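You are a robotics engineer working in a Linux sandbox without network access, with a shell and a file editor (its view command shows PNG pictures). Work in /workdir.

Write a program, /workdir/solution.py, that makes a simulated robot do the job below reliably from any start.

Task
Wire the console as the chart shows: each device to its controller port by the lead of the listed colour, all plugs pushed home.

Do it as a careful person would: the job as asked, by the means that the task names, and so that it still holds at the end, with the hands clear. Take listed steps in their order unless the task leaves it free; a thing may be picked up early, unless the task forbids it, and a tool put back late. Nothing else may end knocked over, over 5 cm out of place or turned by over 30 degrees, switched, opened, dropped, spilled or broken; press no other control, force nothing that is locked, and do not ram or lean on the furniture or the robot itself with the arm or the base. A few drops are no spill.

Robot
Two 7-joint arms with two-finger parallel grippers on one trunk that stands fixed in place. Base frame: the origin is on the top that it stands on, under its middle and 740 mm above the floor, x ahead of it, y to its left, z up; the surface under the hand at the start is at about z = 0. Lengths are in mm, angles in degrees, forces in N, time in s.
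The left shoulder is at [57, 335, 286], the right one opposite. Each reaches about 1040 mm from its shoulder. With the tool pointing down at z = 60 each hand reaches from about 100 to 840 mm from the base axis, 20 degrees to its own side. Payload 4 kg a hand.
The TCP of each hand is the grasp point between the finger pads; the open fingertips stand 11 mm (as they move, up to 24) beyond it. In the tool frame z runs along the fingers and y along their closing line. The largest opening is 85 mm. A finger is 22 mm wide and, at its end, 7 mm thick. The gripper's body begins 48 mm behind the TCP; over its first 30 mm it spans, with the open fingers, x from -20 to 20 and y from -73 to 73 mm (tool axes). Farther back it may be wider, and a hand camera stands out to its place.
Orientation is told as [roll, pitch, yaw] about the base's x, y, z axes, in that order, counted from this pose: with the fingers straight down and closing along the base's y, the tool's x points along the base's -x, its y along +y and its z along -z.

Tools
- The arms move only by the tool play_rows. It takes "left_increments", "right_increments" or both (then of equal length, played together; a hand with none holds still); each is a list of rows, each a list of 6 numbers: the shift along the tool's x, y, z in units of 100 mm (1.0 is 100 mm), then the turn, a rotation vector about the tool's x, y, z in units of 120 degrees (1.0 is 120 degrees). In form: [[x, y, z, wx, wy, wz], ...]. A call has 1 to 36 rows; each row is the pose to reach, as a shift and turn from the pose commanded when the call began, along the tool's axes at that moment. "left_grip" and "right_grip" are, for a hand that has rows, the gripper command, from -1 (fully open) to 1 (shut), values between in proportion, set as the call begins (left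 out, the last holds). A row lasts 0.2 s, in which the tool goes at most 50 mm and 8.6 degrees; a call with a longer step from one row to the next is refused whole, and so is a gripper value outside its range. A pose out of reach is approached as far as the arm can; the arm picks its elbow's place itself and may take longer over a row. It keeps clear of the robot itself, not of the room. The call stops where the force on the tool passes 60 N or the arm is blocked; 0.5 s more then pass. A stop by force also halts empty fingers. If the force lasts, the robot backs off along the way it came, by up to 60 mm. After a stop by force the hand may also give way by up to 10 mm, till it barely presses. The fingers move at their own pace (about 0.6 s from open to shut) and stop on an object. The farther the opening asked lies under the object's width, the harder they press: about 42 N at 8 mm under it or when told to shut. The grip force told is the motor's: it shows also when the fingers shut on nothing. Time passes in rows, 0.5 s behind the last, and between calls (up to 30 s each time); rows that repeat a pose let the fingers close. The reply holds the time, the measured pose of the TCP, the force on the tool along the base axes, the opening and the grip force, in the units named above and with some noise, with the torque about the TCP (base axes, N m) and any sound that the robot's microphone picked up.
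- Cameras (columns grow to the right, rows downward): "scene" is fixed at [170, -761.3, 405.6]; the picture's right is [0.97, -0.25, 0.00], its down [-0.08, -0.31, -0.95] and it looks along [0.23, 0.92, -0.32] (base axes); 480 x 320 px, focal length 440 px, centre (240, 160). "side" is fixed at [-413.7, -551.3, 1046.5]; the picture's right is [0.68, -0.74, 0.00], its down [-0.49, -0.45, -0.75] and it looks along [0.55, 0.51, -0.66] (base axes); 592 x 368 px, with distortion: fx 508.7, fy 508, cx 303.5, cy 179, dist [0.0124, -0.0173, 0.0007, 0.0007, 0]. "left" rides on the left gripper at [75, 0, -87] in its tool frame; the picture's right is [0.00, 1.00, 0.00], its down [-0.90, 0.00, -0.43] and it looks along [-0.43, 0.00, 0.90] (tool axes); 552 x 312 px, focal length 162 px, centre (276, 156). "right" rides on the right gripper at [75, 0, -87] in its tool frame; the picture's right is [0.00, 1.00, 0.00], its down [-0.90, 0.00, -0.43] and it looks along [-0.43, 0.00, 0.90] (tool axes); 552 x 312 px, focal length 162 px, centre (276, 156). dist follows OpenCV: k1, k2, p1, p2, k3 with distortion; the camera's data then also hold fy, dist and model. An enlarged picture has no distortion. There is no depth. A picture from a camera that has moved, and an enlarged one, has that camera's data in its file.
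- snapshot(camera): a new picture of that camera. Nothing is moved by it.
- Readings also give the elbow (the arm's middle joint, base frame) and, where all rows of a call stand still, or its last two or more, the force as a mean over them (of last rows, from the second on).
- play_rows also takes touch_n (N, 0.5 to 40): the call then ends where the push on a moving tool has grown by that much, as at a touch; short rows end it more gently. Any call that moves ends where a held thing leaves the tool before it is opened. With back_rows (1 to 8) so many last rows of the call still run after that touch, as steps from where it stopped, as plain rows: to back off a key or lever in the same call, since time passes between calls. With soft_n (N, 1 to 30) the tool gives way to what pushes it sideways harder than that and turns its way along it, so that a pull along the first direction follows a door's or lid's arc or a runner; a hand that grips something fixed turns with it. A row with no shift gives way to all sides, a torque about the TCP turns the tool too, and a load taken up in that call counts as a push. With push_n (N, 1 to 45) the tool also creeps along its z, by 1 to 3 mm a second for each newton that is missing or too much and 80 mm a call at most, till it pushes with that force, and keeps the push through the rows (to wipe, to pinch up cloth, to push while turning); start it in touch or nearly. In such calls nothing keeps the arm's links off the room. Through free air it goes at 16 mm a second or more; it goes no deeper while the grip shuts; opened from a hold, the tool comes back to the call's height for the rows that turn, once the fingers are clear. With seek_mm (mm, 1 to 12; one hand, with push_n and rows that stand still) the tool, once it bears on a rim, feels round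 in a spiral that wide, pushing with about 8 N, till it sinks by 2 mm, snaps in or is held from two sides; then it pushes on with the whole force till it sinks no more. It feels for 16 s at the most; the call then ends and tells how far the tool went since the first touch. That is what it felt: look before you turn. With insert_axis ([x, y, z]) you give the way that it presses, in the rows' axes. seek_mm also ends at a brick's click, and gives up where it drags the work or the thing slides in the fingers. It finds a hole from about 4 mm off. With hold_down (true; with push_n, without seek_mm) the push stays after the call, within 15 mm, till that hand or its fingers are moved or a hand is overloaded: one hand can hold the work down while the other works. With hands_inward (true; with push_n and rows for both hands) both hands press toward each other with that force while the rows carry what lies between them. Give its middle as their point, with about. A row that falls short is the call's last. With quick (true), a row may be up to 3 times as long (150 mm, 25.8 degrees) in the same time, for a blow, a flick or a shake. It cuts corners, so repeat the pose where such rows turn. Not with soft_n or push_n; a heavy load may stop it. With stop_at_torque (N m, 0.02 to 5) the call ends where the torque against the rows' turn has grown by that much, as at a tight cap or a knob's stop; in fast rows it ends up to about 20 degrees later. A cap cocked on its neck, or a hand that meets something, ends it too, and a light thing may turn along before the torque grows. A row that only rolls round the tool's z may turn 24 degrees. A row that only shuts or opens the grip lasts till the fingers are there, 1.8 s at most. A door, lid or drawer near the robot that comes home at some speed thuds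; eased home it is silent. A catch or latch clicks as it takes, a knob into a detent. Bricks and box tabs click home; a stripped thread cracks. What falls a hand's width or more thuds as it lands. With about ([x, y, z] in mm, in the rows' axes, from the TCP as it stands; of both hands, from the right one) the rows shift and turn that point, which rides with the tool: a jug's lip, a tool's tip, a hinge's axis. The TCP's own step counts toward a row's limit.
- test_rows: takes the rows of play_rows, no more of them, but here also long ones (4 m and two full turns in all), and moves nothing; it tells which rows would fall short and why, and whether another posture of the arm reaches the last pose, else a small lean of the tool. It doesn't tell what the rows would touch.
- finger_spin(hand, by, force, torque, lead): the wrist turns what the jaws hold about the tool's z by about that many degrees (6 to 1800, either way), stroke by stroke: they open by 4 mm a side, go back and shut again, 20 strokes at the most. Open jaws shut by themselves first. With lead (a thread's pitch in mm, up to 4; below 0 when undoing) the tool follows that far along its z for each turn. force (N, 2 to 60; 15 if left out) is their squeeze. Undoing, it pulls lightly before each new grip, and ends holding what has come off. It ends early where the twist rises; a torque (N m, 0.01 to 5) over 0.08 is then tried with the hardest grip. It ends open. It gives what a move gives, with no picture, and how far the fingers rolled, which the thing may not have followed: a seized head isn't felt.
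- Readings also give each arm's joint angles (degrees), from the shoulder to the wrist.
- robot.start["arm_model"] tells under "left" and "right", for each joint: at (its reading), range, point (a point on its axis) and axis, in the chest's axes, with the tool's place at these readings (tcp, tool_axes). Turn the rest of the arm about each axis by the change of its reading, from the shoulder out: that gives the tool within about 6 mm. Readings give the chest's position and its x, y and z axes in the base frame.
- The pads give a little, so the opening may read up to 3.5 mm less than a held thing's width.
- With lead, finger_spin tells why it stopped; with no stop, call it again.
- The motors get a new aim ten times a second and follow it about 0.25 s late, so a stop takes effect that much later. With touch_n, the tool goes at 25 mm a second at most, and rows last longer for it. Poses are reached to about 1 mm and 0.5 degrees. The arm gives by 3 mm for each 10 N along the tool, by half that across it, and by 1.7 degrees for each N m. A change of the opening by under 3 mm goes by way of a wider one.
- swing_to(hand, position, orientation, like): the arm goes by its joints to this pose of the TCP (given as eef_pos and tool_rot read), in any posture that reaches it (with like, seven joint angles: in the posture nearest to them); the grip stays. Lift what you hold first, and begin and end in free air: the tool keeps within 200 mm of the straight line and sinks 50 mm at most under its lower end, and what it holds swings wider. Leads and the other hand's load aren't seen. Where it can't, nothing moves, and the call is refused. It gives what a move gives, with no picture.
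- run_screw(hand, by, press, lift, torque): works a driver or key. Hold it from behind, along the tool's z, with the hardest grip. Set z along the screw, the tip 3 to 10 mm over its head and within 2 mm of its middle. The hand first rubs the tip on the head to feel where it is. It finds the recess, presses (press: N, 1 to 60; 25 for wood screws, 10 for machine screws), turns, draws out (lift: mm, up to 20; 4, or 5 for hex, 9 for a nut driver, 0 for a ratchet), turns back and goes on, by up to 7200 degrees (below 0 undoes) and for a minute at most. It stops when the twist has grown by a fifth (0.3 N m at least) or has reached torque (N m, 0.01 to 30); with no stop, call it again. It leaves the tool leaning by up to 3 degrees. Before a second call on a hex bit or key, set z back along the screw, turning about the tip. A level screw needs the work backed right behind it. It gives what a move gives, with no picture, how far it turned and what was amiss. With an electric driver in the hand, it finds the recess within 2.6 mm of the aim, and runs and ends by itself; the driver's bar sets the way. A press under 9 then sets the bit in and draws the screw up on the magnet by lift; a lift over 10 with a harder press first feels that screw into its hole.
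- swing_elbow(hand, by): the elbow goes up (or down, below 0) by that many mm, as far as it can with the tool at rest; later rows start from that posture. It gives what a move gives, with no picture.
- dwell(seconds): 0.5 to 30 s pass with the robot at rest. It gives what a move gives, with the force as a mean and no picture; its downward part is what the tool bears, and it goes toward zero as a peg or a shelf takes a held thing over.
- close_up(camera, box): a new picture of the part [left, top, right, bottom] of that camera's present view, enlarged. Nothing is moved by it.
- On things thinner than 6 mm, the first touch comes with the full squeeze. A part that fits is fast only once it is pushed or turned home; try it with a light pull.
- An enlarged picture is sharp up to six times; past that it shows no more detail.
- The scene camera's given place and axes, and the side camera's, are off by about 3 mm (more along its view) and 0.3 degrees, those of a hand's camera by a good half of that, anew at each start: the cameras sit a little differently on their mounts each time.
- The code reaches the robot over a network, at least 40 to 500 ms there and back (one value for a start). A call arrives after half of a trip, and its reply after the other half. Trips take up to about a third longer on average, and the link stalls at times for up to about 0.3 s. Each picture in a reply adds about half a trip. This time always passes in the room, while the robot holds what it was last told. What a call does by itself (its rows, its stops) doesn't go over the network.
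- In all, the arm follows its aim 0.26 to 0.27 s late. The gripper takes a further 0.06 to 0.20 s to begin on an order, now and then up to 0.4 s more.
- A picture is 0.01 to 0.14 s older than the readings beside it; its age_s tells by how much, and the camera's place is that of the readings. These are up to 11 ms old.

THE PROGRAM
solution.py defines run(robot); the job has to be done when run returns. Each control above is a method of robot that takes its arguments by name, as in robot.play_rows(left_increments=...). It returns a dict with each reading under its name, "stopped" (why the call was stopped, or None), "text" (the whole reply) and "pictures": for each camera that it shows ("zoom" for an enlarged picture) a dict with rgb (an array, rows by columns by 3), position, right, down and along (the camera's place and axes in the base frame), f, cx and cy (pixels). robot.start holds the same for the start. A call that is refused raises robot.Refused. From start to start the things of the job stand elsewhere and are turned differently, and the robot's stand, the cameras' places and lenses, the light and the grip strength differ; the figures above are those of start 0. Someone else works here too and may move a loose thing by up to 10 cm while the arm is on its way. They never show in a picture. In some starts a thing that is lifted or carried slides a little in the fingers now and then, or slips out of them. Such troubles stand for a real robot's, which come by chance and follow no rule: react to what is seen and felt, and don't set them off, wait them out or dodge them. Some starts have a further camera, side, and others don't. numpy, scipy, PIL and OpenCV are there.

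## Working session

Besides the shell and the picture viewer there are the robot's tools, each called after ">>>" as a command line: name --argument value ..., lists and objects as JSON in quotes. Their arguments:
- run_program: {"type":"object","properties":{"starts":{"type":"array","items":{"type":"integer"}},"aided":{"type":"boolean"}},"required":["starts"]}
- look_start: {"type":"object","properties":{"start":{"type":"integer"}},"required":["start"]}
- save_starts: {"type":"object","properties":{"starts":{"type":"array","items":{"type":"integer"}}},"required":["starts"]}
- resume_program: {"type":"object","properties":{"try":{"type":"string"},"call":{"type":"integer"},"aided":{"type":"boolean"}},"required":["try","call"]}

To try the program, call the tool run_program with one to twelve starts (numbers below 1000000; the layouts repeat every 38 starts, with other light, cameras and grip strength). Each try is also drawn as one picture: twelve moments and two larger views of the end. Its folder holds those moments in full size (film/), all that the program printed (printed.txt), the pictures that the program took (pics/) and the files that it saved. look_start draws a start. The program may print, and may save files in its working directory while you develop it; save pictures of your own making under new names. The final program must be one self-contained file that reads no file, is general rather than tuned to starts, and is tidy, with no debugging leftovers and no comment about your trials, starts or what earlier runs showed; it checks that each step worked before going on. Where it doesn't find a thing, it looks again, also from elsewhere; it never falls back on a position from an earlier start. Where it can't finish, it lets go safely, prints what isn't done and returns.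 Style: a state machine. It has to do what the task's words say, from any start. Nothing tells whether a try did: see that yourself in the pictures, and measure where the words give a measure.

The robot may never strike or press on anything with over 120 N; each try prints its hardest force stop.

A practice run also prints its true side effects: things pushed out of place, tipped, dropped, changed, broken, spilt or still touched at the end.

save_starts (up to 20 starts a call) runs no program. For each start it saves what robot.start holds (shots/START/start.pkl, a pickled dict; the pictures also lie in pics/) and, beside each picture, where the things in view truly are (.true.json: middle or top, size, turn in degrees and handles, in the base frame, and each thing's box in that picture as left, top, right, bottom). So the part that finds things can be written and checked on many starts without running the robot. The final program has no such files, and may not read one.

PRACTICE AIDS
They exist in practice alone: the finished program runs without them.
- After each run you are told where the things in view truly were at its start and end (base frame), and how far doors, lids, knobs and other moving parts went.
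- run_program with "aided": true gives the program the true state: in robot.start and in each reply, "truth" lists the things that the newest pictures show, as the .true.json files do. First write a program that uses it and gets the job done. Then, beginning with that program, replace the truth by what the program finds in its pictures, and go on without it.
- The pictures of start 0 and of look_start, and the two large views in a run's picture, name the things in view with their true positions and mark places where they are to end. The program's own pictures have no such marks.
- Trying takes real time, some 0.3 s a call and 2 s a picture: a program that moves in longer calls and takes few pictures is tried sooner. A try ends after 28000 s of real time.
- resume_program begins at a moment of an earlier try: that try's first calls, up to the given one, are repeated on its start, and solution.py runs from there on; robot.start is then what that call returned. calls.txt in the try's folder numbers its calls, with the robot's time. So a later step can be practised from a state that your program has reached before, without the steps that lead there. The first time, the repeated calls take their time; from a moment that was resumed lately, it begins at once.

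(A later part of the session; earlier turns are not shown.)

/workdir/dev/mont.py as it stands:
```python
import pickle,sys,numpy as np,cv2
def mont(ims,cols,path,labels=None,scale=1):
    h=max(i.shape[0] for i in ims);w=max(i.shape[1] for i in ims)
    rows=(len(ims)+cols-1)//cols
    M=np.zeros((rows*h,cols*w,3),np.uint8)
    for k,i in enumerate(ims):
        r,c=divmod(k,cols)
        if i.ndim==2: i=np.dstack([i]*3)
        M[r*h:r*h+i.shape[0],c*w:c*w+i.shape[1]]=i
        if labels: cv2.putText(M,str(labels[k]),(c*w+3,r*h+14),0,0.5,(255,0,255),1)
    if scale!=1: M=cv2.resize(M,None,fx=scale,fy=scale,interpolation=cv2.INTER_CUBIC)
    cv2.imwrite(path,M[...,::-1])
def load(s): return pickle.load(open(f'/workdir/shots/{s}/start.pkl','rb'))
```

```bash
cd /workdir; cat dev/src/c_view.py dev/src/d_console.py dev/src/e_chart.py dev/src/f_plugs.py; cat dev/wrap.py dev/build.sh dev/lib.py dev/showpics.py
```

```text
# ---------------------------------------------------------------- pictures

class View:
    """A picture of the hand camera with the camera's place, corrected for how it sits on its mount."""

    def __init__(self, picture, mount, white):
        self.rgb = np.asarray(picture["rgb"])[..., :3].astype(np.float32)
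        self.white = white
        self.f, self.centre = picture["f"], np.array([picture["cx"], picture["cy"]])
        given = np.column_stack([picture[name] for name in ("right", "down", "along")])
        self.given = np.array(picture["position"], float), Rotation.from_matrix(given).as_matrix()
        self.remount(mount)

    def remount(self, mount):
        position, axes = self.given
        self.position = position + axes @ mount[:3]
        self.axes = axes @ Rotation.from_rotvec(mount[3:6], degrees=True).as_matrix()

    @cached_property
    def colours(self):
        """For each colour of lead, and for the table's wood, how far each pixel is of it (0 to 1)."""
        balanced = cv2.GaussianBlur(self.rgb, (0, 0), 0.7) / self.white
        level = balanced.max(2)
        r, g, b = np.moveaxis(balanced / (level[..., None] + 0.01), -1, 0)
        lit = ramp(level, 0.08, 0.16)
        maps = {"red": ramp(r - np.maximum(g, b), 0.34, 0.52) * lit,
                "yellow": ramp(np.minimum(r, g) - b, 0.27, 0.42) * ramp(g / (r + 0.01), 0.6, 0.7) * lit,
                "green": ramp(g - np.maximum(r, b), 0.07, 0.22) * lit,
                "blue": ramp(b - np.maximum(r, g), 0.1, 0.3) * lit,
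                "white": ramp(np.minimum(r, b), 0.7, 0.88) * ramp(level, 0.45, 0.7)}
        maps["wood"] = ramp(r - b, 0.15, 0.25) * ramp(level, 0.2, 0.3) * (1 - np.max(list(maps.values()), 0))
        return {name: image.astype(np.float32) for name, image in maps.items()}

    def depth(self, points):
        return (points - self.position) @ self.axes[:, 2]

    def project(self, points):
        local = (np.asarray(points, float) - self.position) @ self.axes
        return self.centre + self.f * local[..., :2] / np.maximum(local[..., 2:], 1.0)

    def rays(self, pixels):
        flat = (pixels - self.centre) / self.f
        return np.concatenate([flat, np.ones_like(flat[..., :1])], -1) @ self.axes.T

    def at_height(self, pixels, z):
        """Where the rays through the pixels meet a level plane."""
        rays = self.rays(pixels)
        return self.position + rays * ((z - self.position[2]) / np.minimum(rays[..., 2], -1e-3))[..., None]

    def holds(self, pixels, rim=0):
        size = np.array(self.rgb.shape[1::-1])
        return ((pixels >= rim) & (pixels <= size - 1 - rim)).all(-1)

    def sees(self, points):
        return self.holds(self.project(points)) & in_clear_view((points - self.position) @ self.axes)

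    def sample(self, image, points):
        return lookup(image, self.project(points))


def lookup(image, pixels):
    """The image's values between its pixels."""
    flat = np.clip(pixels, -1e4, 1e4).reshape(-1, 2).astype(np.float32)
    padded = np.pad(flat, ((0, -len(flat) % 1024), (0, 0))).reshape(-1, 1024, 2)
    values = cv2.remap(image, padded, None, cv2.INTER_LINEAR, borderMode=cv2.BORDER_REPLICATE)
    return values.reshape(-1, *image.shape[2:])[:len(flat)].reshape(*pixels.shape[:-1], *image.shape[2:])


class Eye:
    """The camera on a hand."""

    def __init__(self, robot, hand):
        self.robot, self.hand = robot, hand
        self.lens = robot.start["pictures"][hand.side]
        self.mount = np.zeros(6)
        self.white = np.full(3, 200.0)

    def shoot(self, points):
        """A picture from where the hand is, enlarged as far as it still takes in the points."""
        position, axes = self.hand.pose
        local = (np.asarray(points, float) - position - axes @ CAMERA_AT) @ axes @ CAMERA_AXES
        size = np.array(self.lens["rgb"].shape[1::-1], float)
        pixels = [self.lens["cx"], self.lens["cy"]] + self.lens["f"] * local[:, :2] / np.maximum(local[:, 2:], 1.0)
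        low, high = np.clip(pixels.min(0) - 3, 0, size), np.clip(pixels.max(0) + 3, 0, size)
        share = max(((high - low) / size).max(), 1 / 6)
        if share > 0.9:
            picture = self.robot.snapshot(camera=self.hand.side)["pictures"][self.hand.side]
        else:
            half = share * size / 2
            middle = np.clip((low + high) / 2, half, size - half)
            box = np.clip([middle - half, middle + half], 0, size).ravel().tolist()
            picture = self.robot.close_up(camera=self.hand.side, box=box)["pictures"]["zoom"]
        return View(picture, self.mount, self.white)

    def look(self, places, points, across=None):
        """A picture of the points from the first of the places that the camera can be brought to."""
        for place in places:
            try:
                self.hand.travel(self.hand.stances_to_look(place, points, across)[:6])
            except Setback:
                continue
            return self.shoot(points)
        raise Setback("the camera can't be brought to look there")


# ---------------------------------------------------------------- the console

def peak_of(scores):
    """The highest score and its place (column, row), to a fraction of a cell."""
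    row, column = np.unravel_index(scores.argmax(), scores.shape)
    place = np.array([column, row], float)
    if 0 < row < scores.shape[0] - 1 and 0 < column < scores.shape[1] - 1:
        for k, (a, b, c) in enumerate((scores[row, column - 1:column + 2], scores[row - 1:row + 2, column])):
            place[k] += 0.5 * (a - c) / min(a - 2 * b + c, -1e-9)
    return float(scores[row, column]), place


def sheet(xs, ys, z):
    """Points of a level plane, laid out like a picture's pixels."""
    x, y = np.meshgrid(xs, ys)
    return np.dstack([x, y, np.full(x.shape, z)])


def find_console(view, around):
    """The console's rough place, by its dark and light halves and its outline; and how well that fits."""
    x, y, _ = np.moveaxis(sheet(np.arange(-180, 181, 5), np.arange(-125, 126, 5), DECK), -1, 0)
    outside = ((np.abs(x) > CONSOLE_HALF[0]) | (np.abs(y) > CONSOLE_HALF[1])).astype(np.float32)
    light = ((y > -13) | (y < -97) | (np.abs(x) > 153)).astype(np.float32)[4:-4, 4:-4]
    brightness = np.log(view.rgb.mean(2) + 10)
    warmth = ramp((view.rgb[..., 0] - view.rgb[..., 2]) / (view.rgb[..., 0] + view.rgb[..., 2] + 20), -0.15, 0.35)
    span = np.arange(-520, 521, 5)
    plane = sheet(span, span, DECK)
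    best = (-1.0, None)
    for yaw in range(-180, 180, 4):
        place = Place(*around[:2], yaw)
        seen = view.sample(np.dstack([brightness, warmth]), place.to_base(plane))
        scores = (cv2.matchTemplate(seen[4:-4, 4:-4, 0].copy(), light, cv2.TM_CCOEFF_NORMED)
                  + cv2.matchTemplate(seen[..., 1].copy(), outside, cv2.TM_CCOEFF_NORMED)) / 2
        score, cell = peak_of(scores)
        if score > best[0]:
            best = score, Place(*place.to_base([*(span[0] + 5 * cell + [180, 125]), 0])[:2], yaw)
    return best[1], best[0]


def find_rings(view, console, names, reach):
    """Where in the picture the sockets' rings are, each sought within reach of its expected place."""
    cell = 0.5
    radius = np.linalg.norm(sheet(*[np.arange(-13, 13.1, cell)] * 2, 0), axis=-1)
    disc = ramp(RING - radius, -0.4, 0.4).astype(np.float32)
    mask = ((radius > 4.5) & (radius < 13)).astype(np.float32)
    span = np.arange(-13 - reach, 13.1 + reach, cell)
    found = {}
    for name in names:
        socket = np.array([*SOCKETS[name], 0])
        pixels = view.project(console.to_base(sheet(span, span, DECK) + socket))
        if not view.sees(console.to_base(grid((-11, 11), (-11, 11), (DECK,)) + socket)).all():
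            continue
        patch = lookup(view.rgb.max(2), pixels)
        scores = cv2.matchTemplate(patch, disc if name in PORTS else 1 - disc, cv2.TM_CCOEFF_NORMED, mask=mask)
        score, place = peak_of(np.nan_to_num(scores, posinf=0, neginf=0))
        offset = place * cell - reach
        if score > 0.8 and np.abs(offset).max() < reach - cell:
            found[name] = view.project(console.to_base(socket + [*offset, DECK]))
    return found


def ring_errors(view, console, rings):
    """How far, in mm across the line of sight, the rings are seen from where the console has them."""
    points = console.to_base([[*SOCKETS[name], DECK] for name in rings])
    return (view.project(points) - list(rings.values())) * view.depth(points)[:, None] / view.f


def fit_console(views, console, calibrate=False, reach=14):
    """The console's place from its rings; to calibrate, the camera's place on its mount is fitted along with it."""
    def errors(x):
        if calibrate:
            for view in views:
                view.remount(x[3:])
        parts = [ring_errors(view, Place(*x[:3]), rings).ravel() for view, rings in zip(views, sightings) if rings]
        return np.concatenate(parts + [0.04 * x[3:6], 0.3 * x[6:]])

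    x = np.r_[console.x, console.y, console.yaw, np.zeros(6 * calibrate)]
    for _ in range(2):
        sightings = [find_rings(view, Place(*x[:3]), SOCKETS, reach) for view in views]
        if sum(map(len, sightings)) < 3:
            raise Setback("the console's sockets aren't seen")
        x = least_squares(errors, x, loss="soft_l1", f_scale=0.3).x
        reach = 5
    if np.median(np.abs(errors(x))) > 1.0:
        raise Setback("the console's sockets don't fit its pattern")
    return Place(*x[:3]), x[3:]


def panel_colour(view, console):
    """The colour of the console's light half, which serves as white."""
    points = console.to_base(grid((-105, -81, -43, -19, 19, 43, 81, 105), (33, 40, 47), (DECK,)))
    return np.median(view.sample(view.rgb, points), 0)


# ---------------------------------------------------------------- the chart

def on_card(x, height):
    """Points of the chart's leaning face, in the chart's own frame."""
    x, height = np.broadcast_arrays(x, height)
    return np.stack([x, height * np.sin(CARD_LEAN), height * np.cos(CARD_LEAN)], -1)


def find_chart(view, console):
    """The chart's place behind the console, by its column of swatches; and how well that fits."""
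    painted = np.max([view.colours[name] for name in COLOURS if name != "white"], 0)
    paper = view.colours["white"]

    def fit(places, slack):
        ends = np.r_[SWATCH[0] + slack + np.arange(3) * 4, SWATCH[1] - slack - np.arange(3) * 4]
        rims = np.r_[SWATCH[0] - 1.5 - slack, SWATCH[1] + 1.5 + slack, 3 + slack - CARD_HALF, CARD_HALF - 3 - slack]
        inner = grid(ends, np.add.outer(CARD_ROWS, [slack - 11, 0, 11 - slack]).ravel())
        outer = np.vstack([grid(ends, np.add.outer(CARD_ROWS, [-15 - slack, 15 + slack]).ravel()),
                           grid(rims, np.add.outer(CARD_ROWS, [-9, 0, 9]).ravel())])
        origins, axes = places * [1, 1, 0], frame(heading(places[:, 2]), UP)
        inner, outer = (view.project(placed(on_card(*points.T), origins, axes)) for points in (inner, outer))
        return (lookup(painted, inner) * view.holds(inner)).mean(1) * lookup(paper, outer).mean(1)

    places = grid(np.arange(-240, 241, 8), np.arange(100, 330, 8), np.arange(-40, 41, 5))
    places = np.c_[console.to_base(places)[:, :2], console.yaw + places[:, 2]]
    best = places[np.concatenate([fit(part, 4) for part in np.array_split(places, 20)]).argmax()]
    for step in (4, 2, 1, 0.5):
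        places = best + grid(*[np.arange(-3, 4)] * 3) * [step, step, step / 2]
        scores = fit(places, 0.5)
        best = places[scores > scores.max() - 1e-3].mean(0)
    return Place(*best), float(scores.max())


def inked(view, points, light_on_dark=False):
    """How much ink there is at each point of a printed patch (0 to 1)."""
    grey = view.sample(view.rgb.mean(2), points) * (-1 if light_on_dark else 1)
    ink = cv2.morphologyEx(grey, cv2.MORPH_BLACKHAT, np.ones((21, 21)))
    return ramp(ink / (np.percentile(ink, 98) + 1e-3), 0.15, 1).astype(np.float32)


def trimmed(ink):
    rows, columns = (np.flatnonzero((ink > 0.5).sum(axis) > 1) for axis in (1, 0))
    if len(rows) < 4 or len(columns) < 2:
        raise Setback("a printed word can't be made out")
    return ink[rows[0]:rows[-1] + 1, columns[0]:columns[-1] + 1]


def halves(ink, axis):
    """The two parts of a print on either side of its widest gap along an axis, and that gap."""
    filled = np.flatnonzero((ink > 0.5).sum(1 - axis) > 1)
    cut = np.diff(filled).argmax()
    return np.split(ink, [(filled[cut] + filled[cut + 1] + 1) // 2], axis), filled[cut + 1] - filled[cut] - 1


def likeness(line, words):
    """How alike a printed line and a label of one or two words are, by the least alike word (1 at best)."""
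    parts, gap = halves(line, 1) if len(words) > 1 else ([line], 1)
    if not gap:
        return 0.0
    scores = []
    for pair in zip(map(trimmed, parts), words):
        shapes = [word.shape[1] / word.shape[0] for word in pair]
        size = (int(20 * np.mean(shapes)), 20)
        a, b = (cv2.GaussianBlur(cv2.resize(word, size, interpolation=cv2.INTER_AREA), (0, 0), 1.2) for word in pair)
        match = cv2.matchTemplate(np.pad(a, 2, "edge"), b, cv2.TM_CCOEFF_NORMED).max()
        scores.append(match - 0.5 * abs(np.log(shapes[0] / shapes[1])))
    return min(scores)


def label_patch(console, name):
    """The points of the console's deck that bear a socket's label."""
    half, top, foot = (17.5, -58, -75) if name in PORTS else (27, 27, -1)
    return console.to_base(sheet(SOCKETS[name][0] + np.arange(-half, half, 0.25), np.arange(top, foot, -0.25), DECK))


def label_words(view, console, name):
    ink = trimmed(inked(view, label_patch(console, name), name in PORTS))
    parts, gap = halves(ink, 1 if name in PORTS else 0)
    return [trimmed(part) for part in parts] if gap else [ink]


def assign(scores, names):
    """A different name for each row of scores, if each is clearly that row's best."""
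    rows, columns = linear_sum_assignment(-np.array(scores))
    for row, column in zip(rows, columns):
        if scores[row][column] < max(0.5, np.delete(scores[row], column).max() + 0.1):
            raise Setback("a row of the chart can't be read for certain")
    return [names[column] for column in columns]


def read_chart(view, chart, labels):
    """The chart's rows as (device, colour, port); its words are matched to those on the console."""
    def column(left, right, names):
        cells = [on_card(*np.meshgrid(np.arange(left, right, 0.5), row + np.arange(16, -16, -0.5))) for row in CARD_ROWS]
        lines = [trimmed(inked(view, chart.to_base(cell))) for cell in cells]
        return assign([[likeness(line, labels[name]) for name in names] for line in lines], list(names))

    swatches = [chart.to_base(on_card(*grid(np.add(SWATCH, [10, -10]), row + np.arange(-7, 8)).T)) for row in CARD_ROWS]
    colours = assign([[view.sample(view.colours[name], s).mean() for name in COLOURS] for s in swatches], COLOURS)
    return list(zip(column(7 - CARD_HALF, SWATCH[0] - 6, DEVICES), colours, column(SWATCH[1] + 6, CARD_HALF - 6, PORTS)))


# ---------------------------------------------------------------- the plugs

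# Points on and around a plug's outline: along its axis, across it, and the weight of its colour there.
OUTLINE = np.vstack([np.c_[points, np.full(len(points), weight / len(points))] for weight, points in (
    (0.40, grid((-12, -7, -2.5, 2, 7), (-5.2, 0, 5.2))),
    (0.20, grid((FACE - 1.3,), (-4.5, -2, 2, 4.5))),
    (0.15, grid((REAR + 1.3,), (-5, 5))),
    (0.25, np.vstack([grid((-19, -21.5, -24), (-1.4, 1.4)), grid((-28, -31), (0,))])),
    (-0.40, grid((-12, -7, -2.5, 2, 7), (-7.8, 7.8))),
    (-0.25, grid((FACE + 1.3, FACE + 4), (-4.7, 4.7))),
    (-0.15, grid((FACE + 3, 19, 29, 33), (0,))),
    (-0.20, grid((REAR - 1.5, -23), (-5.8, 5.8))))])


def plug_scores(view, colour, middles, axes):
    """How well plugs in these poses match the picture (1 at best)."""
    sight = unit(middles - view.position)
    side = unit(np.cross(axes, sight))
    cosine = np.abs((axes * sight).sum(-1, keepdims=True))
    along, across, weight = OUTLINE.T
    end = np.sign(along) * (np.minimum(np.abs(along - FACE), np.abs(along - REAR)) < 4.5)
    bulge = end * np.sqrt(np.maximum(RADIUS ** 2 - across ** 2, 0)) * cosine / np.sqrt(1.05 - cosine ** 2)
    points = middles[:, None] + (along + bulge)[..., None] * axes[:, None] + across[:, None] * side[:, None]
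    pixels = view.project(points)
    return np.where(view.holds(pixels), lookup(view.colours[colour], pixels), 0.5) @ weight


def fit_plug(views, colour, plug, moves, turns, span=1.0):
    """The best pose near the given one, and its score. It may shift along the moves and turn about the turns."""
    ways = len(moves) + len(turns)
    steps = grid(*[np.arange(-2, 3) if ways < 5 else (-1, 0, 1)] * ways)
    for size in span * np.array([2.0, 2.0, 1.5, 1.0, 1.0, 0.6, 0.4, 0.25]):
        middles = plug.middle + size * steps[:, :len(moves)] @ np.reshape(moves, (-1, 3))
        axes = unit(plug.axis + np.cross(size * 0.06 * steps[:, len(moves):] @ np.reshape(turns, (-1, 3)), plug.axis))
        scores = np.mean([plug_scores(view, colour, middles, axes) for view in views], 0)
        best = scores > scores.max() - 0.003
        plug = Plug(middles[best].mean(0), unit(axes[best].mean(0)))
    return plug, float(scores.max())


def in_plain_sight(view, room, points):
    """Whether nothing known stands between the camera and each point."""
    sight = points[:, None] + np.linspace(0, 0.9, 30)[:, None] ** 2 * (view.position - points)[:, None]
    balls = room.fixed_balls()
    past = segment_distance(balls[:, :3], points[:, None], view.position) - balls[:, 3]
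    return (view.sees(points) & (past.min(1) > 0)
            & (np.minimum(room.to_ground(sight), room.to_things(sight)).min(1) > 0))


def find_plugs(view, room):
    """For each colour, the plugs that lie on the table or the console, the clearest first."""
    cell = 1.5
    radius = np.linalg.norm(sheet(*[np.arange(-15, 15.1, cell)] * 2, 0), axis=-1)
    core, around = radius < 5.5, (radius > 9) & (radius < 15)
    kernel = (core / core.sum() - around / around.sum()).astype(np.float32)
    tries = grid(np.arange(-12, 13, 3), (-1.5, 0, 1.5), np.arange(0, 360, 15))
    axes = heading(tries[:, 2])
    shifts = tries[:, :1] * axes + tries[:, 1:2] * np.cross(UP, axes)
    found = []
    for ground, (length, width) in ((0.0, (650, 450)), (DECK, CONSOLE_HALF + 15)):
        plane = room.console.to_base(sheet(np.arange(-length, length, cell), np.arange(-width, width, cell), ground + RADIUS))
        pixels, seen = view.project(plane), view.sees(plane)
        for colour in COLOURS:
            if colour == "white" and ground:
                continue
            blobs = cv2.filter2D(lookup(view.colours[colour], pixels) * seen, -1, kernel)
            peaks = (blobs > 0.36) & (blobs == cv2.dilate(blobs, np.ones((11, 11))))
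            spots = plane[peaks][np.argsort(-blobs[peaks])]
            for spot in spots[(room.ground(spots) == ground) & in_plain_sight(view, room, spots)][:15]:
                scores = plug_scores(view, colour, spot + shifts, axes)
                if scores.max() > 0.4:
                    guess = Plug(spot + shifts[scores.argmax()], axes[scores.argmax()])
                    found.append((colour, *fit_plug([view], colour, guess, np.eye(3)[:2], [UP], 0.6)))
    plugs = {colour: [] for colour in COLOURS}
    for colour, plug, score in sorted(found, key=lambda entry: -entry[2]):
        others = [other.at(np.array([-32.0, -20, -8, 4])) for other in plugs[colour]]
        apart = [segment_distance(other, view.position, plug.middle).min() for other in others]
        if (score > (0.7 if colour == "white" else 0.6) and min(apart, default=99) > 9
                and in_plain_sight(view, room, plug.middle[None])[0]):
            plugs[colour].append(plug)
    return plugs


def clutter(view, room, points):
    """How far each point on the ground is covered by a lead, as the picture shows it."""
    painted = np.max([view.sample(view.colours[name], points) for name in COLOURS if name != "white"], 0)
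    white = view.sample(view.colours["white"], points) * ~room.on_console(points, 10)
    return np.maximum(painted, white) * view.sees(points)


# ======== DEV RECORDER
import pickle as _pk, time as _tm, traceback as _tb
class _Rec:
    def __init__(s, robot):
        s.r = robot; s.start = robot.start; s.Refused = robot.Refused; s.log = [('start', {}, s._slim(robot.start), 0)]; s.n = 0
    def _slim(s, o):
        o = dict(o); o['pictures'] = {k: {**v, 'rgb': cv2.imencode('.png', v['rgb'])[1]} for k, v in o.get('pictures', {}).items()}; return o
    def __getattr__(s, name):
        def f(**kw):
            t = _tm.time(); s.n += 1
            try: o = getattr(s.r, name)(**kw)
            except s.r.Refused as e:
                print(f'   [{s.n}] {name} REFUSED', e); s.log.append((name, kw, {'refused': str(e)}, 0)); raise
            s.log.append((name, kw, s._slim(o), _tm.time() - t))
            if 'left_eef_pos' in o:
                h = 'right' if kw.get('hand') == 'right' or 'right_increments' in kw else 'left'
                ex = [l[:150] for l in o['text'].split('\n') if not l.startswith(('time_s', 'left_', 'right_', 'chest', 'left joints', 'right joints'))]
                print(f'   [{s.n}] t={o["time_s"]} ({_tm.time()-t:.0f}) {name[:5]} {h[0]}', o[h + '_eef_pos'], 'F', o[h + '_force'], 'w', o[h + '_grip_width'], 'q', np.round(o[h + '_joint angles']).astype(int).tolist(), *ex)
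            else: print(f'   [{s.n}] {name}')
            return o
        return f
_run = run
def run(robot):
    r = _Rec(robot); t = _tm.time()
    try: _run(r)
    except Exception: print(_tb.format_exc())
    _pk.dump(r.log, open('log.pkl', 'wb'))
    print('\n' * 4000 + 'real %.0f s' % (_tm.time() - t))
#!/bin/bash
cd /workdir/dev
cat src/*.py > sol.py
cp sol.py ../solution.py
for f in "$@"; do cat $f >> ../solution.py; done
python3 -m py_compile ../solution.py; rm -rf ../__pycache__
import pickle,sys,glob,time,json
import numpy as np, cv2
from sol import *
from mont import mont, load
np.set_printoptions(precision=2,suppress=True,linewidth=200)
def readlog(run):
    L=pickle.load(open(glob.glob(f'/workdir/runs/{run}')[0]+'/log.pkl','rb'))
    for n,kw,o,t in L:
        for p in o.get('pictures',{}).values(): p['rgb']=cv2.imdecode(p['rgb'],-1)
    return L
def views(L,mount=np.zeros(6),white=np.full(3,200.)):
    out=[]
    for i,(n,kw,o,t) in enumerate(L):
        if n in('close_up','snapshot'):
            v=View(o['pictures']['zoom' if n=='close_up' else 'left'],mount,white); v.n=i; v.truth=o.get('truth',[]); v.reply=o; out.append(v)
    return out
def truth(L,word):
    for n,kw,o,t in L:
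        for x in o.get('truth',[]):
            if word in x['name']: return x
def u8(a): return np.clip(a,0,255).astype(np.uint8)
GATHER=[f'009_start{s}' for s in (1,3,4,6,7,9,11,13,15,18)]
def prep(r):
    L=readlog(r); V=views(L)
    c,s=find_console(V[0],[330,90]); c,_=fit_console(V[:1],c)
    c,m=fit_console(V[2:5],c,True)
    w=panel_colour(V[2],c)
    for v in V: v.remount(m); v.white=w
    return L,V,c,m
def cached():
    import os
    if not os.path.exists('/tmp/g.pkl'): pickle.dump([prep(r) for r in GATHER],open('/tmp/g.pkl','wb'))
    return pickle.load(open('/tmp/g.pkl','rb'))
def mkroom(c,ch):
    room=Room(); room.console=c; room.chart=ch; room.wall=Place(*ch.to_base([0,228,0])[:2],ch.yaw)
    room.posts+=[(np.array([57,335,0.]),np.array([57,335,286.]),50)]
    return room
def draw(im,v,p,col=(255,0,255)):
    a,b,c=v.project(p.at(np.array([TAIL,FACE,TIP])))
    cv2.line(im,tuple(np.int32(a*16)),tuple(np.int32(b*16)),col,1,16,4); cv2.circle(im,tuple(np.int32(c*16)),32,col,1,16,4)
def true_plugs(T,col):
    P=[np.array(t['centre']) for t in T if t['name']==col+' plug']
    K=[t for t in T if t['name']==col+' lead']
    out=[]
    for p in P:
        k=np.array(K[0]['corners']) if K else np.array([p+[1,0,0]]); k=k[np.argmin(np.linalg.norm(k-p,axis=1))]; a=p-k; a[2]=0; out.append(Plug(p,unit(a)))
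    return out
import sys,glob
from mont import *
F=sorted(f for f in glob.glob(f'/workdir/runs/{sys.argv[1]}/pics/*.png') if '/000_' not in f)
if len(sys.argv)>2:
    a,b=map(int,sys.argv[2].split(':')); F=[f for f in F if a<=int(f.split('/')[-1].split('_')[0])<=b]
I=[cv2.imread(f)[...,::-1] for f in F]
mont([cv2.resize(i,(552,int(552*i.shape[0]/i.shape[1]))) for i in I],3,'/workdir/view/a.png',[f.split('/')[-1] for f in F])
```

```bash
cd /workdir; for s in 1 6; do echo "== $s"; grep -v '^   \[' runs/010_start$s/printed.txt | grep -v '^\s*$' | cut -c1-160; done; ls runs/010_start1 runs/010_start1/pics | head -30
```

```text
== 1
The chart says: START BUTTON to IN 2 by green; GUARD SWITCH to IN 4 by yellow; CUBE SENSOR to IN 1 by blue; READY LAMP to OUT 3 by white; BUZZER to OUT 1 by red
Taking a green plug at [421. 189.   6.], slant 35.
   near 1.0 [0.3 0.8 0. ] 1.0
   held 0.94 [ 0.8 -0.  -2.8] 17.8
   held 0.9 [ 7.1 -0.   0.4] 18.3
   rings ['IN 1', 'START BUTTON'] [-0.16 -0.02]
   held 0.97 [ 3.8 -0.  -0.6] 18.3
   ring [-0.12 -0.03]
   touch at -1.7
   held 1.0 [ 5.4 -0.   1.7] 12.2
   depth 12.0 True
   standing 1.0 -0.6
The green plug is home in START BUTTON.
Taking a green plug at [431. 168.   6.], slant 90.
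   near 0.96 [-1.2 -0.4  0. ] 0.0
   held 0.74 [5.4 0.  0.2] 10.2
Taking a green plug at [437. 169.   6.], slant 90.
   near 1.0 [0.5 0.6 0. ] 1.0
   held 0.81 [-10.5   0.1   9.1] 1.5
Taking a green plug at [441. 227.   6.], slant 90.
   near 1.0 [0.5 0.5 0. ] 1.0
   held 0.95 [-8.5  0.   5.4] 4.4
Taking a green plug at [444. 225.   6.], slant 90.
   near 1.0 [0.2 0.4 0. ] 1.0
   held 0.86 [-10.5   0.1   7.9] 2.5
Taking a green plug at [445. 225.   6.], slant 90.
   near 1.0 [0.1 0.4 0. ] 0.0
   held 0.89 [-9.4  0.1  7. ] 1.0
Taking a green plug at [441. 225.   6.], slant 90.
   near 1.0 [ 0.3 -0.1  0. ] 1.0
   held 0.93 [-9.5  0.1  6.8] 1.6
Taking a green plug at [396. 303.   6.], slant 35.
   near 1.0 [-0.6 -0.2  0. ] 1.0
   held 0.98 [ 8. -0. -1.] 20.5
   held 0.74 [ 8.8 -0.1  0.1] 11.6
   rings ['IN 1', 'IN 2', 'IN 3', 'GUARD SWITCH', 'CUBE SENSOR'] [0.32 0.59]
   held 0.85 [ 5.9 -0.  -0.9] 12.3
   touch at 1.4
   held 0.91 [-5.2  0.  -1.2] 12.6
   depth 14.8 True
   standing 0.85 -0.6
The green plug is home in IN 2.
Taking a yellow plug at [137. 183.   6.], slant 130.
   near 1.0 [ 0.2 -0.6  0. ] 0.0
   held 0.85 [-10.9  -0.1   0.9] 0.9
Taking a yellow plug at [190. 216.   6.], slant 35.
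   near 0.97 [ 0.3 -0.2  0. ] 1.0
   held 0.92 [-7.   0.  -0.3] 19.1
   held 0.92 [-5.1  0.   1.3] 21.1
   rings ['GUARD SWITCH', 'CUBE SENSOR'] [ 0.1  -0.19]
   held 0.97 [-3.9  0.   2.4] 14.7
   ring [0.22 0.05]
   touch at 2.2
   held 1.0 [-2.7  0.   2.5] 15.2
   depth 12.2 True
   standing 0.92 -0.8
The yellow plug is home in GUARD SWITCH.
Taking a yellow plug at [148. 217.   6.], slant 42.
   near 0.99 [-0.5  0.   0. ] 1.0
   held 0.82 [-3.   0.  -0.8] 2.2
   held 0.77 [-8.1  0.1 -1. ] 13.2
   rings ['IN 1', 'IN 4', 'OUT 1', 'CUBE SENSOR', 'READY LAMP'] [0.38 0.23]
   held 0.92 [-8.7  0.1 -1.2] 11.3
   ring [ 0.19 -0.09]
   touch at 1.4
   held 0.98 [-5.8  0.  -0.9] 11.0
   depth 13.7 True
   standing 0.96 -0.6
The yellow plug is home in IN 4.
Taking a blue plug at [526. 182.   6.], slant 35.
   near 1.0 [0.8 0.  0. ] 0.0
   held 0.99 [ 0.7 -0.  -4.1] 19.0
   held 0.88 [ 9.1 -0.1  0.8] 17.4
   held 0.43 [ 6.3 -0.   3.2] 4.7
   touch at -1.6
   held 0.31 [-5.2  0.   0.3] 18.7
   depth 12.1 True
   standing 0.37 -0.8
The blue plug is home in IN 1.
Setback in 'approach': the hand has no room at the blue plug.
Setback in 'approach': the hand has no room at the blue plug.
Setback in 'approach': the hand has no room at the blue plug.
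Setback in 'approach': the hand has no room at the blue plug.
Setback in 'approach': the hand has no room at the blue plug.
Setback in 'approach': the hand has no room at the blue plug.
real 581 s
== 6
The chart says: START BUTTON to IN 2 by green; GUARD SWITCH to IN 4 by yellow; CUBE SENSOR to IN 1 by blue; READY LAMP to OUT 3 by white; BUZZER to OUT 1 by red
Taking a green plug at [438. 355.   6.], slant 35.
   near 1.0 [-0.3  0.2  0. ] 0.0
   held 0.93 [ 6.9 -0.1 -0.5] 16.7
   held 0.7 [-8.2  0.  -0.4] 19.1
   rings ['IN 1', 'START BUTTON'] [-0.38 -0.5 ]
   held 0.97 [-0.5  0.   0.9] 1.1
   ring [-0.76 -0.37]
   touch at -1.1
   held 0.99 [ 5.  -0.   1.2] 8.8
   depth 15.0 True
   standing 1.0 -0.5
The green plug is home in START BUTTON.
Taking a green plug at [481. 338.   6.], slant 90.
   near 1.0 [-0.2  0.2  0. ] 0.0
   held 0.99 [-3.  0.  1.] 2.3
Taking a green plug at [426. 350.   6.], slant 90.
   near 1.0 [-0.1 -0.4  0. ] 0.0
   held 0.89 [-4.3  0.   3.8] 1.1
Taking a green plug at [429. 348.   6.], slant 90.
   near 1.0 [-0.5  0.3  0. ] 1.0
   held 0.89 [-1.6  0.   1.7] 0.4
Taking a green plug at [425. 351.   6.], slant 90.
   near 1.0 [ 0.3 -0.5  0. ] 1.0
   held 0.9 [-3.6  0.   2. ] 3.5
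Taking a green plug at [425. 352.   6.], slant 90.
   near 1.0 [ 0.2 -0.2  0. ] 1.0
   held 0.9 [-3.3  0.   2.4] 2.8
Taking a green plug at [469. 385.   6.], slant 35.
   near 1.0 [-0.5  0.3  0. ] 1.0
   held 0.67 [-7.1  0.1 -2.6] 35.7
Setback in 'carry': there is no free way for the arm.
Taking a green plug at [468. 384.   6.], slant 35.
   near 0.99 [-0.3  0.5  0. ] 1.0
   held 0.7 [ 6.8 -0.1  4.6] 12.1
Setback in 'carry': there is no free way for the arm.
Taking a green plug at [468. 383.   6.], slant 35.
   near 1.0 [0.  0.6 0. ] 0.0
   held 0.86 [-9.3  0.1 -2.6] 20.9
Setback in 'carry': there is no free way for the arm.
Taking a green plug at [470. 383.   6.], slant 35.
   near 1.0 [-0.8  0.7  0. ] 1.0
   held 0.75 [ 8.4 -0.1  4.4] 6.7
Setback in 'carry': there is no free way for the arm.
Taking a green plug at [451. 330.   6.], slant 35.
   near 0.99 [-0.3  0.2  0. ] 1.0
   held 0.71 [ 8.7 -0.1  3.4] 12.4
Setback in 'carry': there is no free way for the arm.
Taking a green plug at [451. 330.   6.], slant 35.
   near 0.98 [-0.3  0.5  0. ] 0.0
   held 0.83 [-6.   0.1 -0.9] 23.4
Setback in 'carry': there is no free way for the arm.
real 506 s
runs/010_start1:
calls.txt
film
film.png
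log.pkl
pics
printed.txt
solution.py

runs/010_start1/pics:
000_left.json
000_left.png
000_right.json
000_right.png
000_scene.json
000_scene.png
000_side.json
000_side.png
006_zoom.json
006_zoom.png
009_zoom.json
009_zoom.png
010_zoom.json
010_zoom.png
012_zoom.json
012_zoom.png
015_zoom.json
015_zoom.png
016_zoom.json
016_zoom.png
```

```bash
cd /workdir; grep -v '^\s*$' runs/010_start1/printed.txt | sed -n 18,75p | cut -c1-260
```

```text
   [18] close_up
The chart says: START BUTTON to IN 2 by green; GUARD SWITCH to IN 4 by yellow; CUBE SENSOR to IN 1 by blue; READY LAMP to OUT 3 by white; BUZZER to OUT 1 by red
   [19] t=43.1 (4) swing l [328.0, 294.4, 282.6] F [0.1, 0.1, 0.2] w 25.6 q [-86, 14, -97, 112, 6, 69, 87]
   [20] close_up
   [21] t=48.2 (3) swing l [412.7, 270.0, 73.2] F [-0.9, -0.3, -0.5] w 25.6 q [-56, 58, -38, 118, -31, 39, 141]
Taking a green plug at [421. 189.   6.], slant 35.
   [22] close_up
   near 1.0 [0.3 0.8 0. ] 1.0
   [23] t=49.6 (1) play_ l [418.9, 207.9, 40.3] F [0.7, 0.5, -0.5] w 25.6 q [-50, 65, -41, 121, -34, 26, 142]
   [24] t=51.6 (1) play_ l [419.6, 209.2, 24.0] F [0.6, -0.2, -0.4] w 25.6 q [-50, 68, -40, 120, -35, 25, 144]
   [25] t=52.8 (1) play_ l [419.6, 209.1, 24.0] F [0.7, 0.9, 0.1] w 12.6 q [-50, 68, -40, 120, -35, 25, 144]
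   [26] close_up
   held 0.94 [ 0.8 -0.  -2.8] 17.8
   [27] t=54.2 (2) play_ l [418.5, 209.2, 98.0] F [0.1, -0.1, -0.7] w 12.6 q [-51, 56, -43, 122, -36, 32, 137]
   [28] t=58.5 (6) swing l [379.1, 139.1, 134.6] F [0.5, -0.2, 0.4] w 12.6 q [-9, 39, -37, 102, 1, 60, 80]
   [29] t=62.5 (6) swing l [340.2, 69.3, 171.4] F [-0.2, 0.6, -0.5] w 12.6 q [42, 40, -32, 94, 39, 86, 20]
   [30] close_up
   held 0.9 [ 7.1 -0.   0.4] 18.3
   rings ['IN 1', 'START BUTTON'] [-0.16 -0.02]
   [31] t=64.2 (3) play_ l [340.7, 71.0, 97.3] F [-0.7, 0.1, 0.1] w 12.6 q [44, 47, -29, 98, 43, 77, 15]
   [32] close_up
   held 0.97 [ 3.8 -0.  -0.6] 18.3
   ring [-0.12 -0.03]
   [33] t=66.1 (3) play_ l [340.9, 70.5, 92.1] F [-0.5, -0.3, -0.1] w 12.6 q [44, 47, -29, 98, 43, 76, 14] stopped in row 6 (left hand): the force on the tool changed by as much as was asked; the commanded pose now lies on the row's line, as far along as th
   touch at -1.7
   [34] close_up
   held 1.0 [ 5.4 -0.   1.7] 12.2
   [35] t=70.9 (7) play_ l [340.1, 67.2, 77.5] F [-0.2, -0.6, 0.6] w 12.6 q [47, 50, -27, 96, 44, 78, 13] the left tool went since the first touch: [-0.1, -1.4, -6.8] heard: snap stopped in row 2 (left hand): it sank and bears again, or is held from two sides;
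   depth 12.0 True
   [36] t=72.1 (1) play_ l [340.1, 67.3, 77.4] F [-0.1, 0.5, 0.5] w 21.3 q [47, 50, -27, 96, 44, 78, 13]
   [37] t=73.3 (1) play_ l [331.3, 41.6, 112.7] F [-0.1, -0.9, -0.7] w 21.3 q [49, 49, -28, 91, 41, 84, 15]
   [38] close_up
   standing 1.0 -0.6
   [39] t=74.7 (1) play_ l [331.5, 40.3, 182.5] F [-0.4, 0.5, 0.1] w 21.3 q [48, 42, -30, 87, 38, 92, 20]
The green plug is home in START BUTTON.
   [40] t=79.6 (3) swing l [317.6, 143.4, 233.1] F [0.5, -0.4, -0.2] w 21.3 q [35, 2, -6, 120, 8, 52, -46]
   [41] close_up
   [42] t=81.9 (2) swing l [359.4, 153.9, 210.7] F [-0.8, 1.2, -0.7] w 21.3 q [30, 8, -3, 118, 4, 47, -40]
   [43] t=83.6 (1) swing l [399.9, 164.1, 89.1] F [-0.4, 0.4, -0.5] w 21.3 q [26, 28, 0, 117, 0, 35, -33]
Taking a green plug at [431. 168.   6.], slant 90.
   [44] close_up
   near 0.96 [-1.2 -0.4  0. ] 0.0
   [45] t=85.0 (1) play_ l [427.6, 167.3, 43.9] F [-1.2, -0.6, -0.4] w 25.5 q [24, 36, 0, 114, 0, 30, -30]
   [46] t=87.2 (1) play_ l [427.1, 167.0, 25.6] F [0.2, -0.4, -0.6] w 25.5 q [24, 38, 0, 115, 0, 27, -31]
   [47] t=88.5 (1) play_ l [427.1, 166.9, 25.5] F [0.4, 1.1, -0.2] w 13.0 q [24, 38, 0, 115, 0, 27, -31]
   [48] close_up
   held 0.74 [5.4 0.  0.2] 10.2
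   [49] t=89.8 (2) play_ l [428.0, 167.0, 99.5] F [0.1, -1.2, 0.3] w 13.0 q [24, 29, 0, 112, 0, 39, -31]
   [50] t=97.2 (11) swing l [438.1, 206.6, 89.5] F [0.1, -0.1, -0.3] w 13.0 q [4, 32, -20, 113, 16, 38, 56]
   [51] t=98.4 (2) play_ l [438.3, 180.0, 42.9] F [-1.1, -0.1, -0.1] w 13.0 q [10, 38, -16, 113, 19, 32, 51]
   [52] t=100.2 (3) play_ l [437.7, 178.3, 25.4] F [0.2, -1.0, 1.2] w 13.0 q [11, 40, -15, 114, 20, 29, 50]
   [53] t=101.2 (2) play_ l [437.7, 178.2, 25.4] F [0.0, -0.4, -0.2] w 26.9 q [11, 40, -15, 114, 20, 29, 50]
   [54] t=102.6 (2) play_ l [438.0, 176.8, 101.9] F [0.1, 0.1, 0.2] w 26.3 q [7, 31, -20, 110, 16, 41, 53]
   [55] t=108.7 (4) swing l [463.7, 140.1, 233.0] F [0.4, 0.5, 0.4] w 26.3 q [1, 33, -37, 84, 14, 77, 142]
   [56] close_up
   [57] t=112.1 (2) swing l [463.2, 165.8, 88.5] F [-0.9, -0.2, -0.1] w 26.3 q [0, 38, -34, 105, 29, 45, 137]
Taking a green plug at [437. 169.   6.], slant 90.
   [58] close_up
```

```bash
cd /workdir; for s in 10 13; do echo "== $s"; grep -v '^   \[' runs/010_start$s/printed.txt | grep -v '^\s*$' | grep -v held | cut -c1-100; done; cd dev; python3 showpics.py 010_start1 20:62
```

```text
== 10
The chart says: START BUTTON to IN 2 by green; GUARD SWITCH to IN 4 by yellow; CUBE SENSOR to IN 1 b
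Taking a green plug at [478. 140.   6.], slant 35.
   near 1.0 [-0.5  0.   0. ] 0.0
   rings ['IN 1', 'START BUTTON'] [-0.07  0.27]
   ring [-0.03  0.08]
   touch at -0.2
   depth 12.0 True
   standing 1.0 -0.7
The green plug is home in START BUTTON.
Taking a green plug at [495.  94.   6.], slant 35.
   near 1.0 [-1.3  0.2  0. ] 1.0
   rings ['IN 1', 'IN 2', 'IN 3', 'GUARD SWITCH'] [0.41 0.23]
   ring [-0.09 -0.06]
   touch at -0.1
   depth 12.4 True
   standing 1.0 -0.8
The green plug is home in IN 2.
Taking a yellow plug at [346. 303.   6.], slant 35.
   near 0.99 [-0.7  0.2  0. ] 0.0
   rings ['IN 1', 'IN 3', 'GUARD SWITCH'] [0.36 0.33]
   ring [0.21 0.29]
   touch at -0.6
   depth 12.4 True
   standing 1.0 -1.1
The yellow plug is home in GUARD SWITCH.
Taking a yellow plug at [302. 300.   6.], slant 50.
   near 1.0 [0.6 0.1 0. ] 1.0
   rings ['IN 3', 'IN 4'] [0.44 0.85]
   ring [ 0.03 -0.28]
   touch at 5.6
   depth 13.4 True
   standing 0.99 0.1
The yellow plug is home in IN 4.
Taking a blue plug at [565.  20.   6.], slant 35.
   near 1.0 [-0.5  0.2  0. ] 2.0
   touch at -2.0
   depth 7.6 False
Setback in 'push': the plug didn't go home in IN 1.
Taking a blue plug at [379. 210.   6.], slant 35.
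   near 0.85 [ 0.3 -0.1  0. ] 1.0
   touch at 0.4
   depth 7.1 False
Setback in 'push': the plug didn't go home in IN 1.
Taking a blue plug at [382. 215.   6.], slant 50.
   near 0.96 [ 0.4 -0.7  0. ] 2.0
Taking a blue plug at [382. 213.   6.], slant 70.
   near 1.0 [ 0.2 -0.6  0. ] 0.0
Taking a blue plug at [334. 266.   6.], slant 35.
   near 1.0 [-0.4 -0.2  0. ] 1.0
   touch at 3.7
   depth 11.5 True
   standing 0.49 -0.7
The blue plug is home in IN 1.
Taking a blue plug at [535.  58.   6.], slant 50.
   near 1.0 [-0.3 -0.7  0. ] 1.0
   rings ['OUT 1', 'CUBE SENSOR'] [0.44 0.63]
   ring [0.01 0.12]
   touch at 0.5
   depth 13.5 True
   standing 1.0 0.4
The blue plug is home in CUBE SENSOR.
Setback in 'approach': the hand has no room at the white plug.
Setback in 'approach': the hand has no room at the white plug.
Setback in 'approach': the hand has no room at the white plug.
Setback in 'approach': the hand has no room at the white plug.
real 705 s
== 13
The chart says: START BUTTON to IN 2 by green; GUARD SWITCH to IN 4 by yellow; CUBE SENSOR to IN 1 b
Taking a green plug at [439. 281.   6.], slant 35.
   near 1.0 [-1.3 -1.3  0. ] 0.0
   rings ['IN 1', 'IN 2', 'START BUTTON'] [1.66 0.63]
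   ring [0.87 0.41]
   touch at 0.5
   depth 13.4 True
   standing 0.96 -0.6
The green plug is home in START BUTTON.
Taking a green plug at [496. 252.   6.], slant 90.
   near 0.99 [-0.3 -0.8  0. ] 2.0
Taking a green plug at [500. 255.   6.], slant 90.
   near 1.0 [0.8 0.1 0. ] 0.0
Taking a green plug at [498. 254.   6.], slant 90.
   near 0.98 [ 0.  -0.5  0. ] 0.0
Taking a green plug at [500. 254.   6.], slant 90.
   near 1.0 [0.9 0.3 0. ] 0.0
Taking a green plug at [466. 208.   6.], slant 35.
   near 1.0 [ 0.6 -1.8  0. ] 1.0
   rings ['IN 1', 'IN 2', 'IN 3', 'GUARD SWITCH'] [ 1.27 -0.3 ]
   ring [0.23 0.17]
   touch at 1.9
   depth 13.4 True
   standing 1.0 -0.6
The green plug is home in IN 2.
Taking a yellow plug at [214. 294.   6.], slant 35.
   near 0.99 [-1.2  1.2  0. ] 2.0
   rings ['IN 3', 'GUARD SWITCH'] [0.94 0.87]
   ring [0.3  0.57]
   touch at 4.6
   depth 14.6 True
   standing 0.97 -1.2
The yellow plug is home in GUARD SWITCH.
Taking a yellow plug at [224. 264.   6.], slant 42.
   near 1.0 [-0.5  0.9  0. ] 3.0
   rings ['IN 1', 'IN 3', 'IN 4', 'OUT 1', 'CUBE SENSOR', 'READY LAMP'] [ 0.61 -0.01]
   ring [-0.44  0.09]
   touch at 2.2
   depth 15.6 True
   standing 1.0 -0.7
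The yellow plug is home in IN 4.
Taking a blue plug at [545. 260.   6.], slant 35.
   near 1.0 [-0.9 -2.7  0. ] 1.0
   touch at -0.2
   depth 10.8 False
Setback in 'push': the plug didn't go home in IN 1.
Taking a blue plug at [357. 224.   6.], slant 42.
   near 0.77 [-7.  -2.2  0. ] 0.0
   touch at 11.5
   depth 16.6 False
Setback in 'push': the plug didn't go home in IN 1.
Taking a blue plug at [354. 234.   6.], slant 35.
   near 0.86 [-2.  -1.1  0. ] 2.0
   touch at 2.8
   depth 10.2 False
Setback in 'push': the plug didn't go home in IN 1.
Taking a blue plug at [337. 214.   6.], slant 35.
   near 0.9 [-2.2 -0.3  0. ] 1.0
   touch at 0.8
   depth 8.0 False
Setback in 'push': the plug didn't go home in IN 1.
Setback in 'lay_down': there is no place to lay the plug.
Setback in 'lay_down': there is no place to lay the plug.
real 977 s
```

View /workdir/view/a.png

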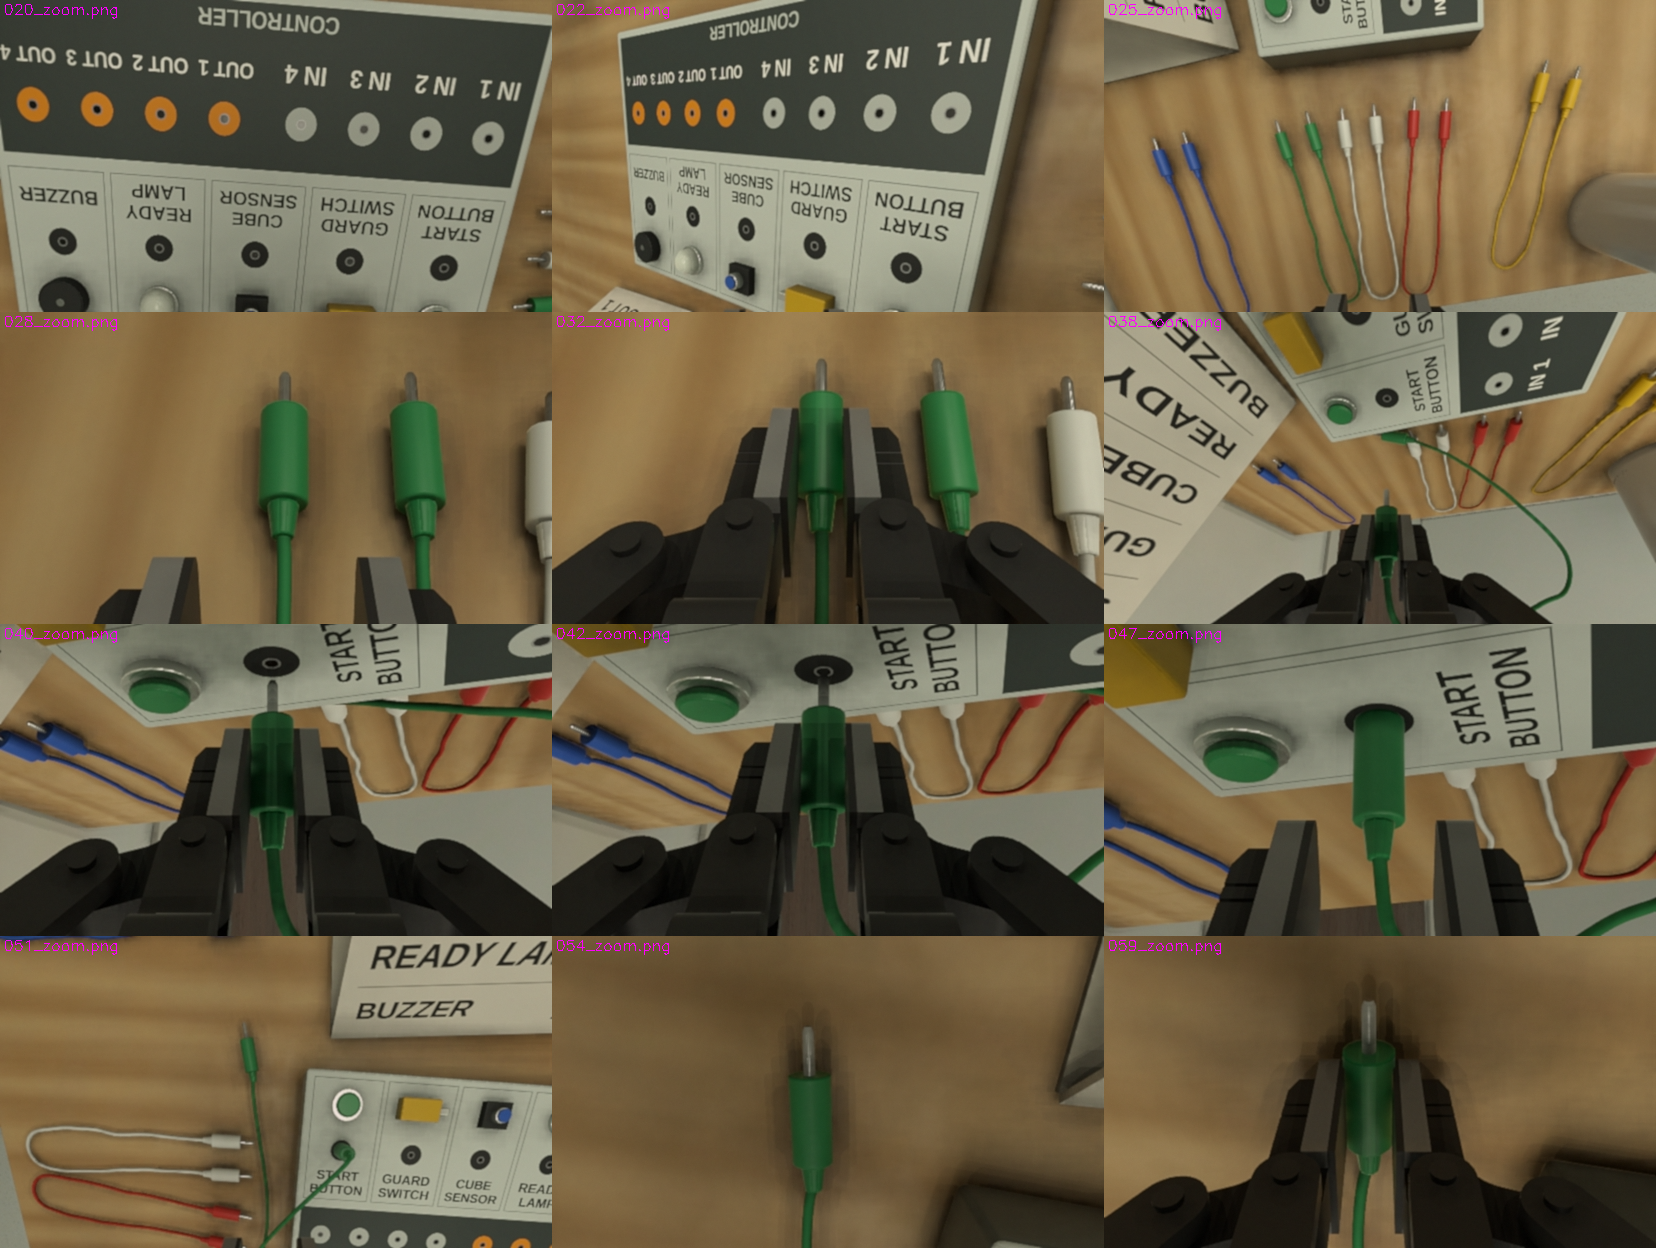

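```bash
cd /workdir/dev; python3 showpics.py 010_start1 63:150; ls ../runs/010_start1/pics | grep png | tr '\n' ' ' | sed 's/_zoom.png//g'
```

```text
000_left.png 000_right.png 000_scene.png 000_side.png 006 009 010 012 015 016 017 020 022 025 028 032 038 040 042 047 051 054 059 070 072 077 087 089 094 103 106 110 120 122 126 136 138 142 151 154 158 163 165 167 171 175 177 181 190 193 197 203 205 207 211 215 217 221 226 228 230 234 238 240 245 250 252 254 259 262 264 266 268 270 272 
```

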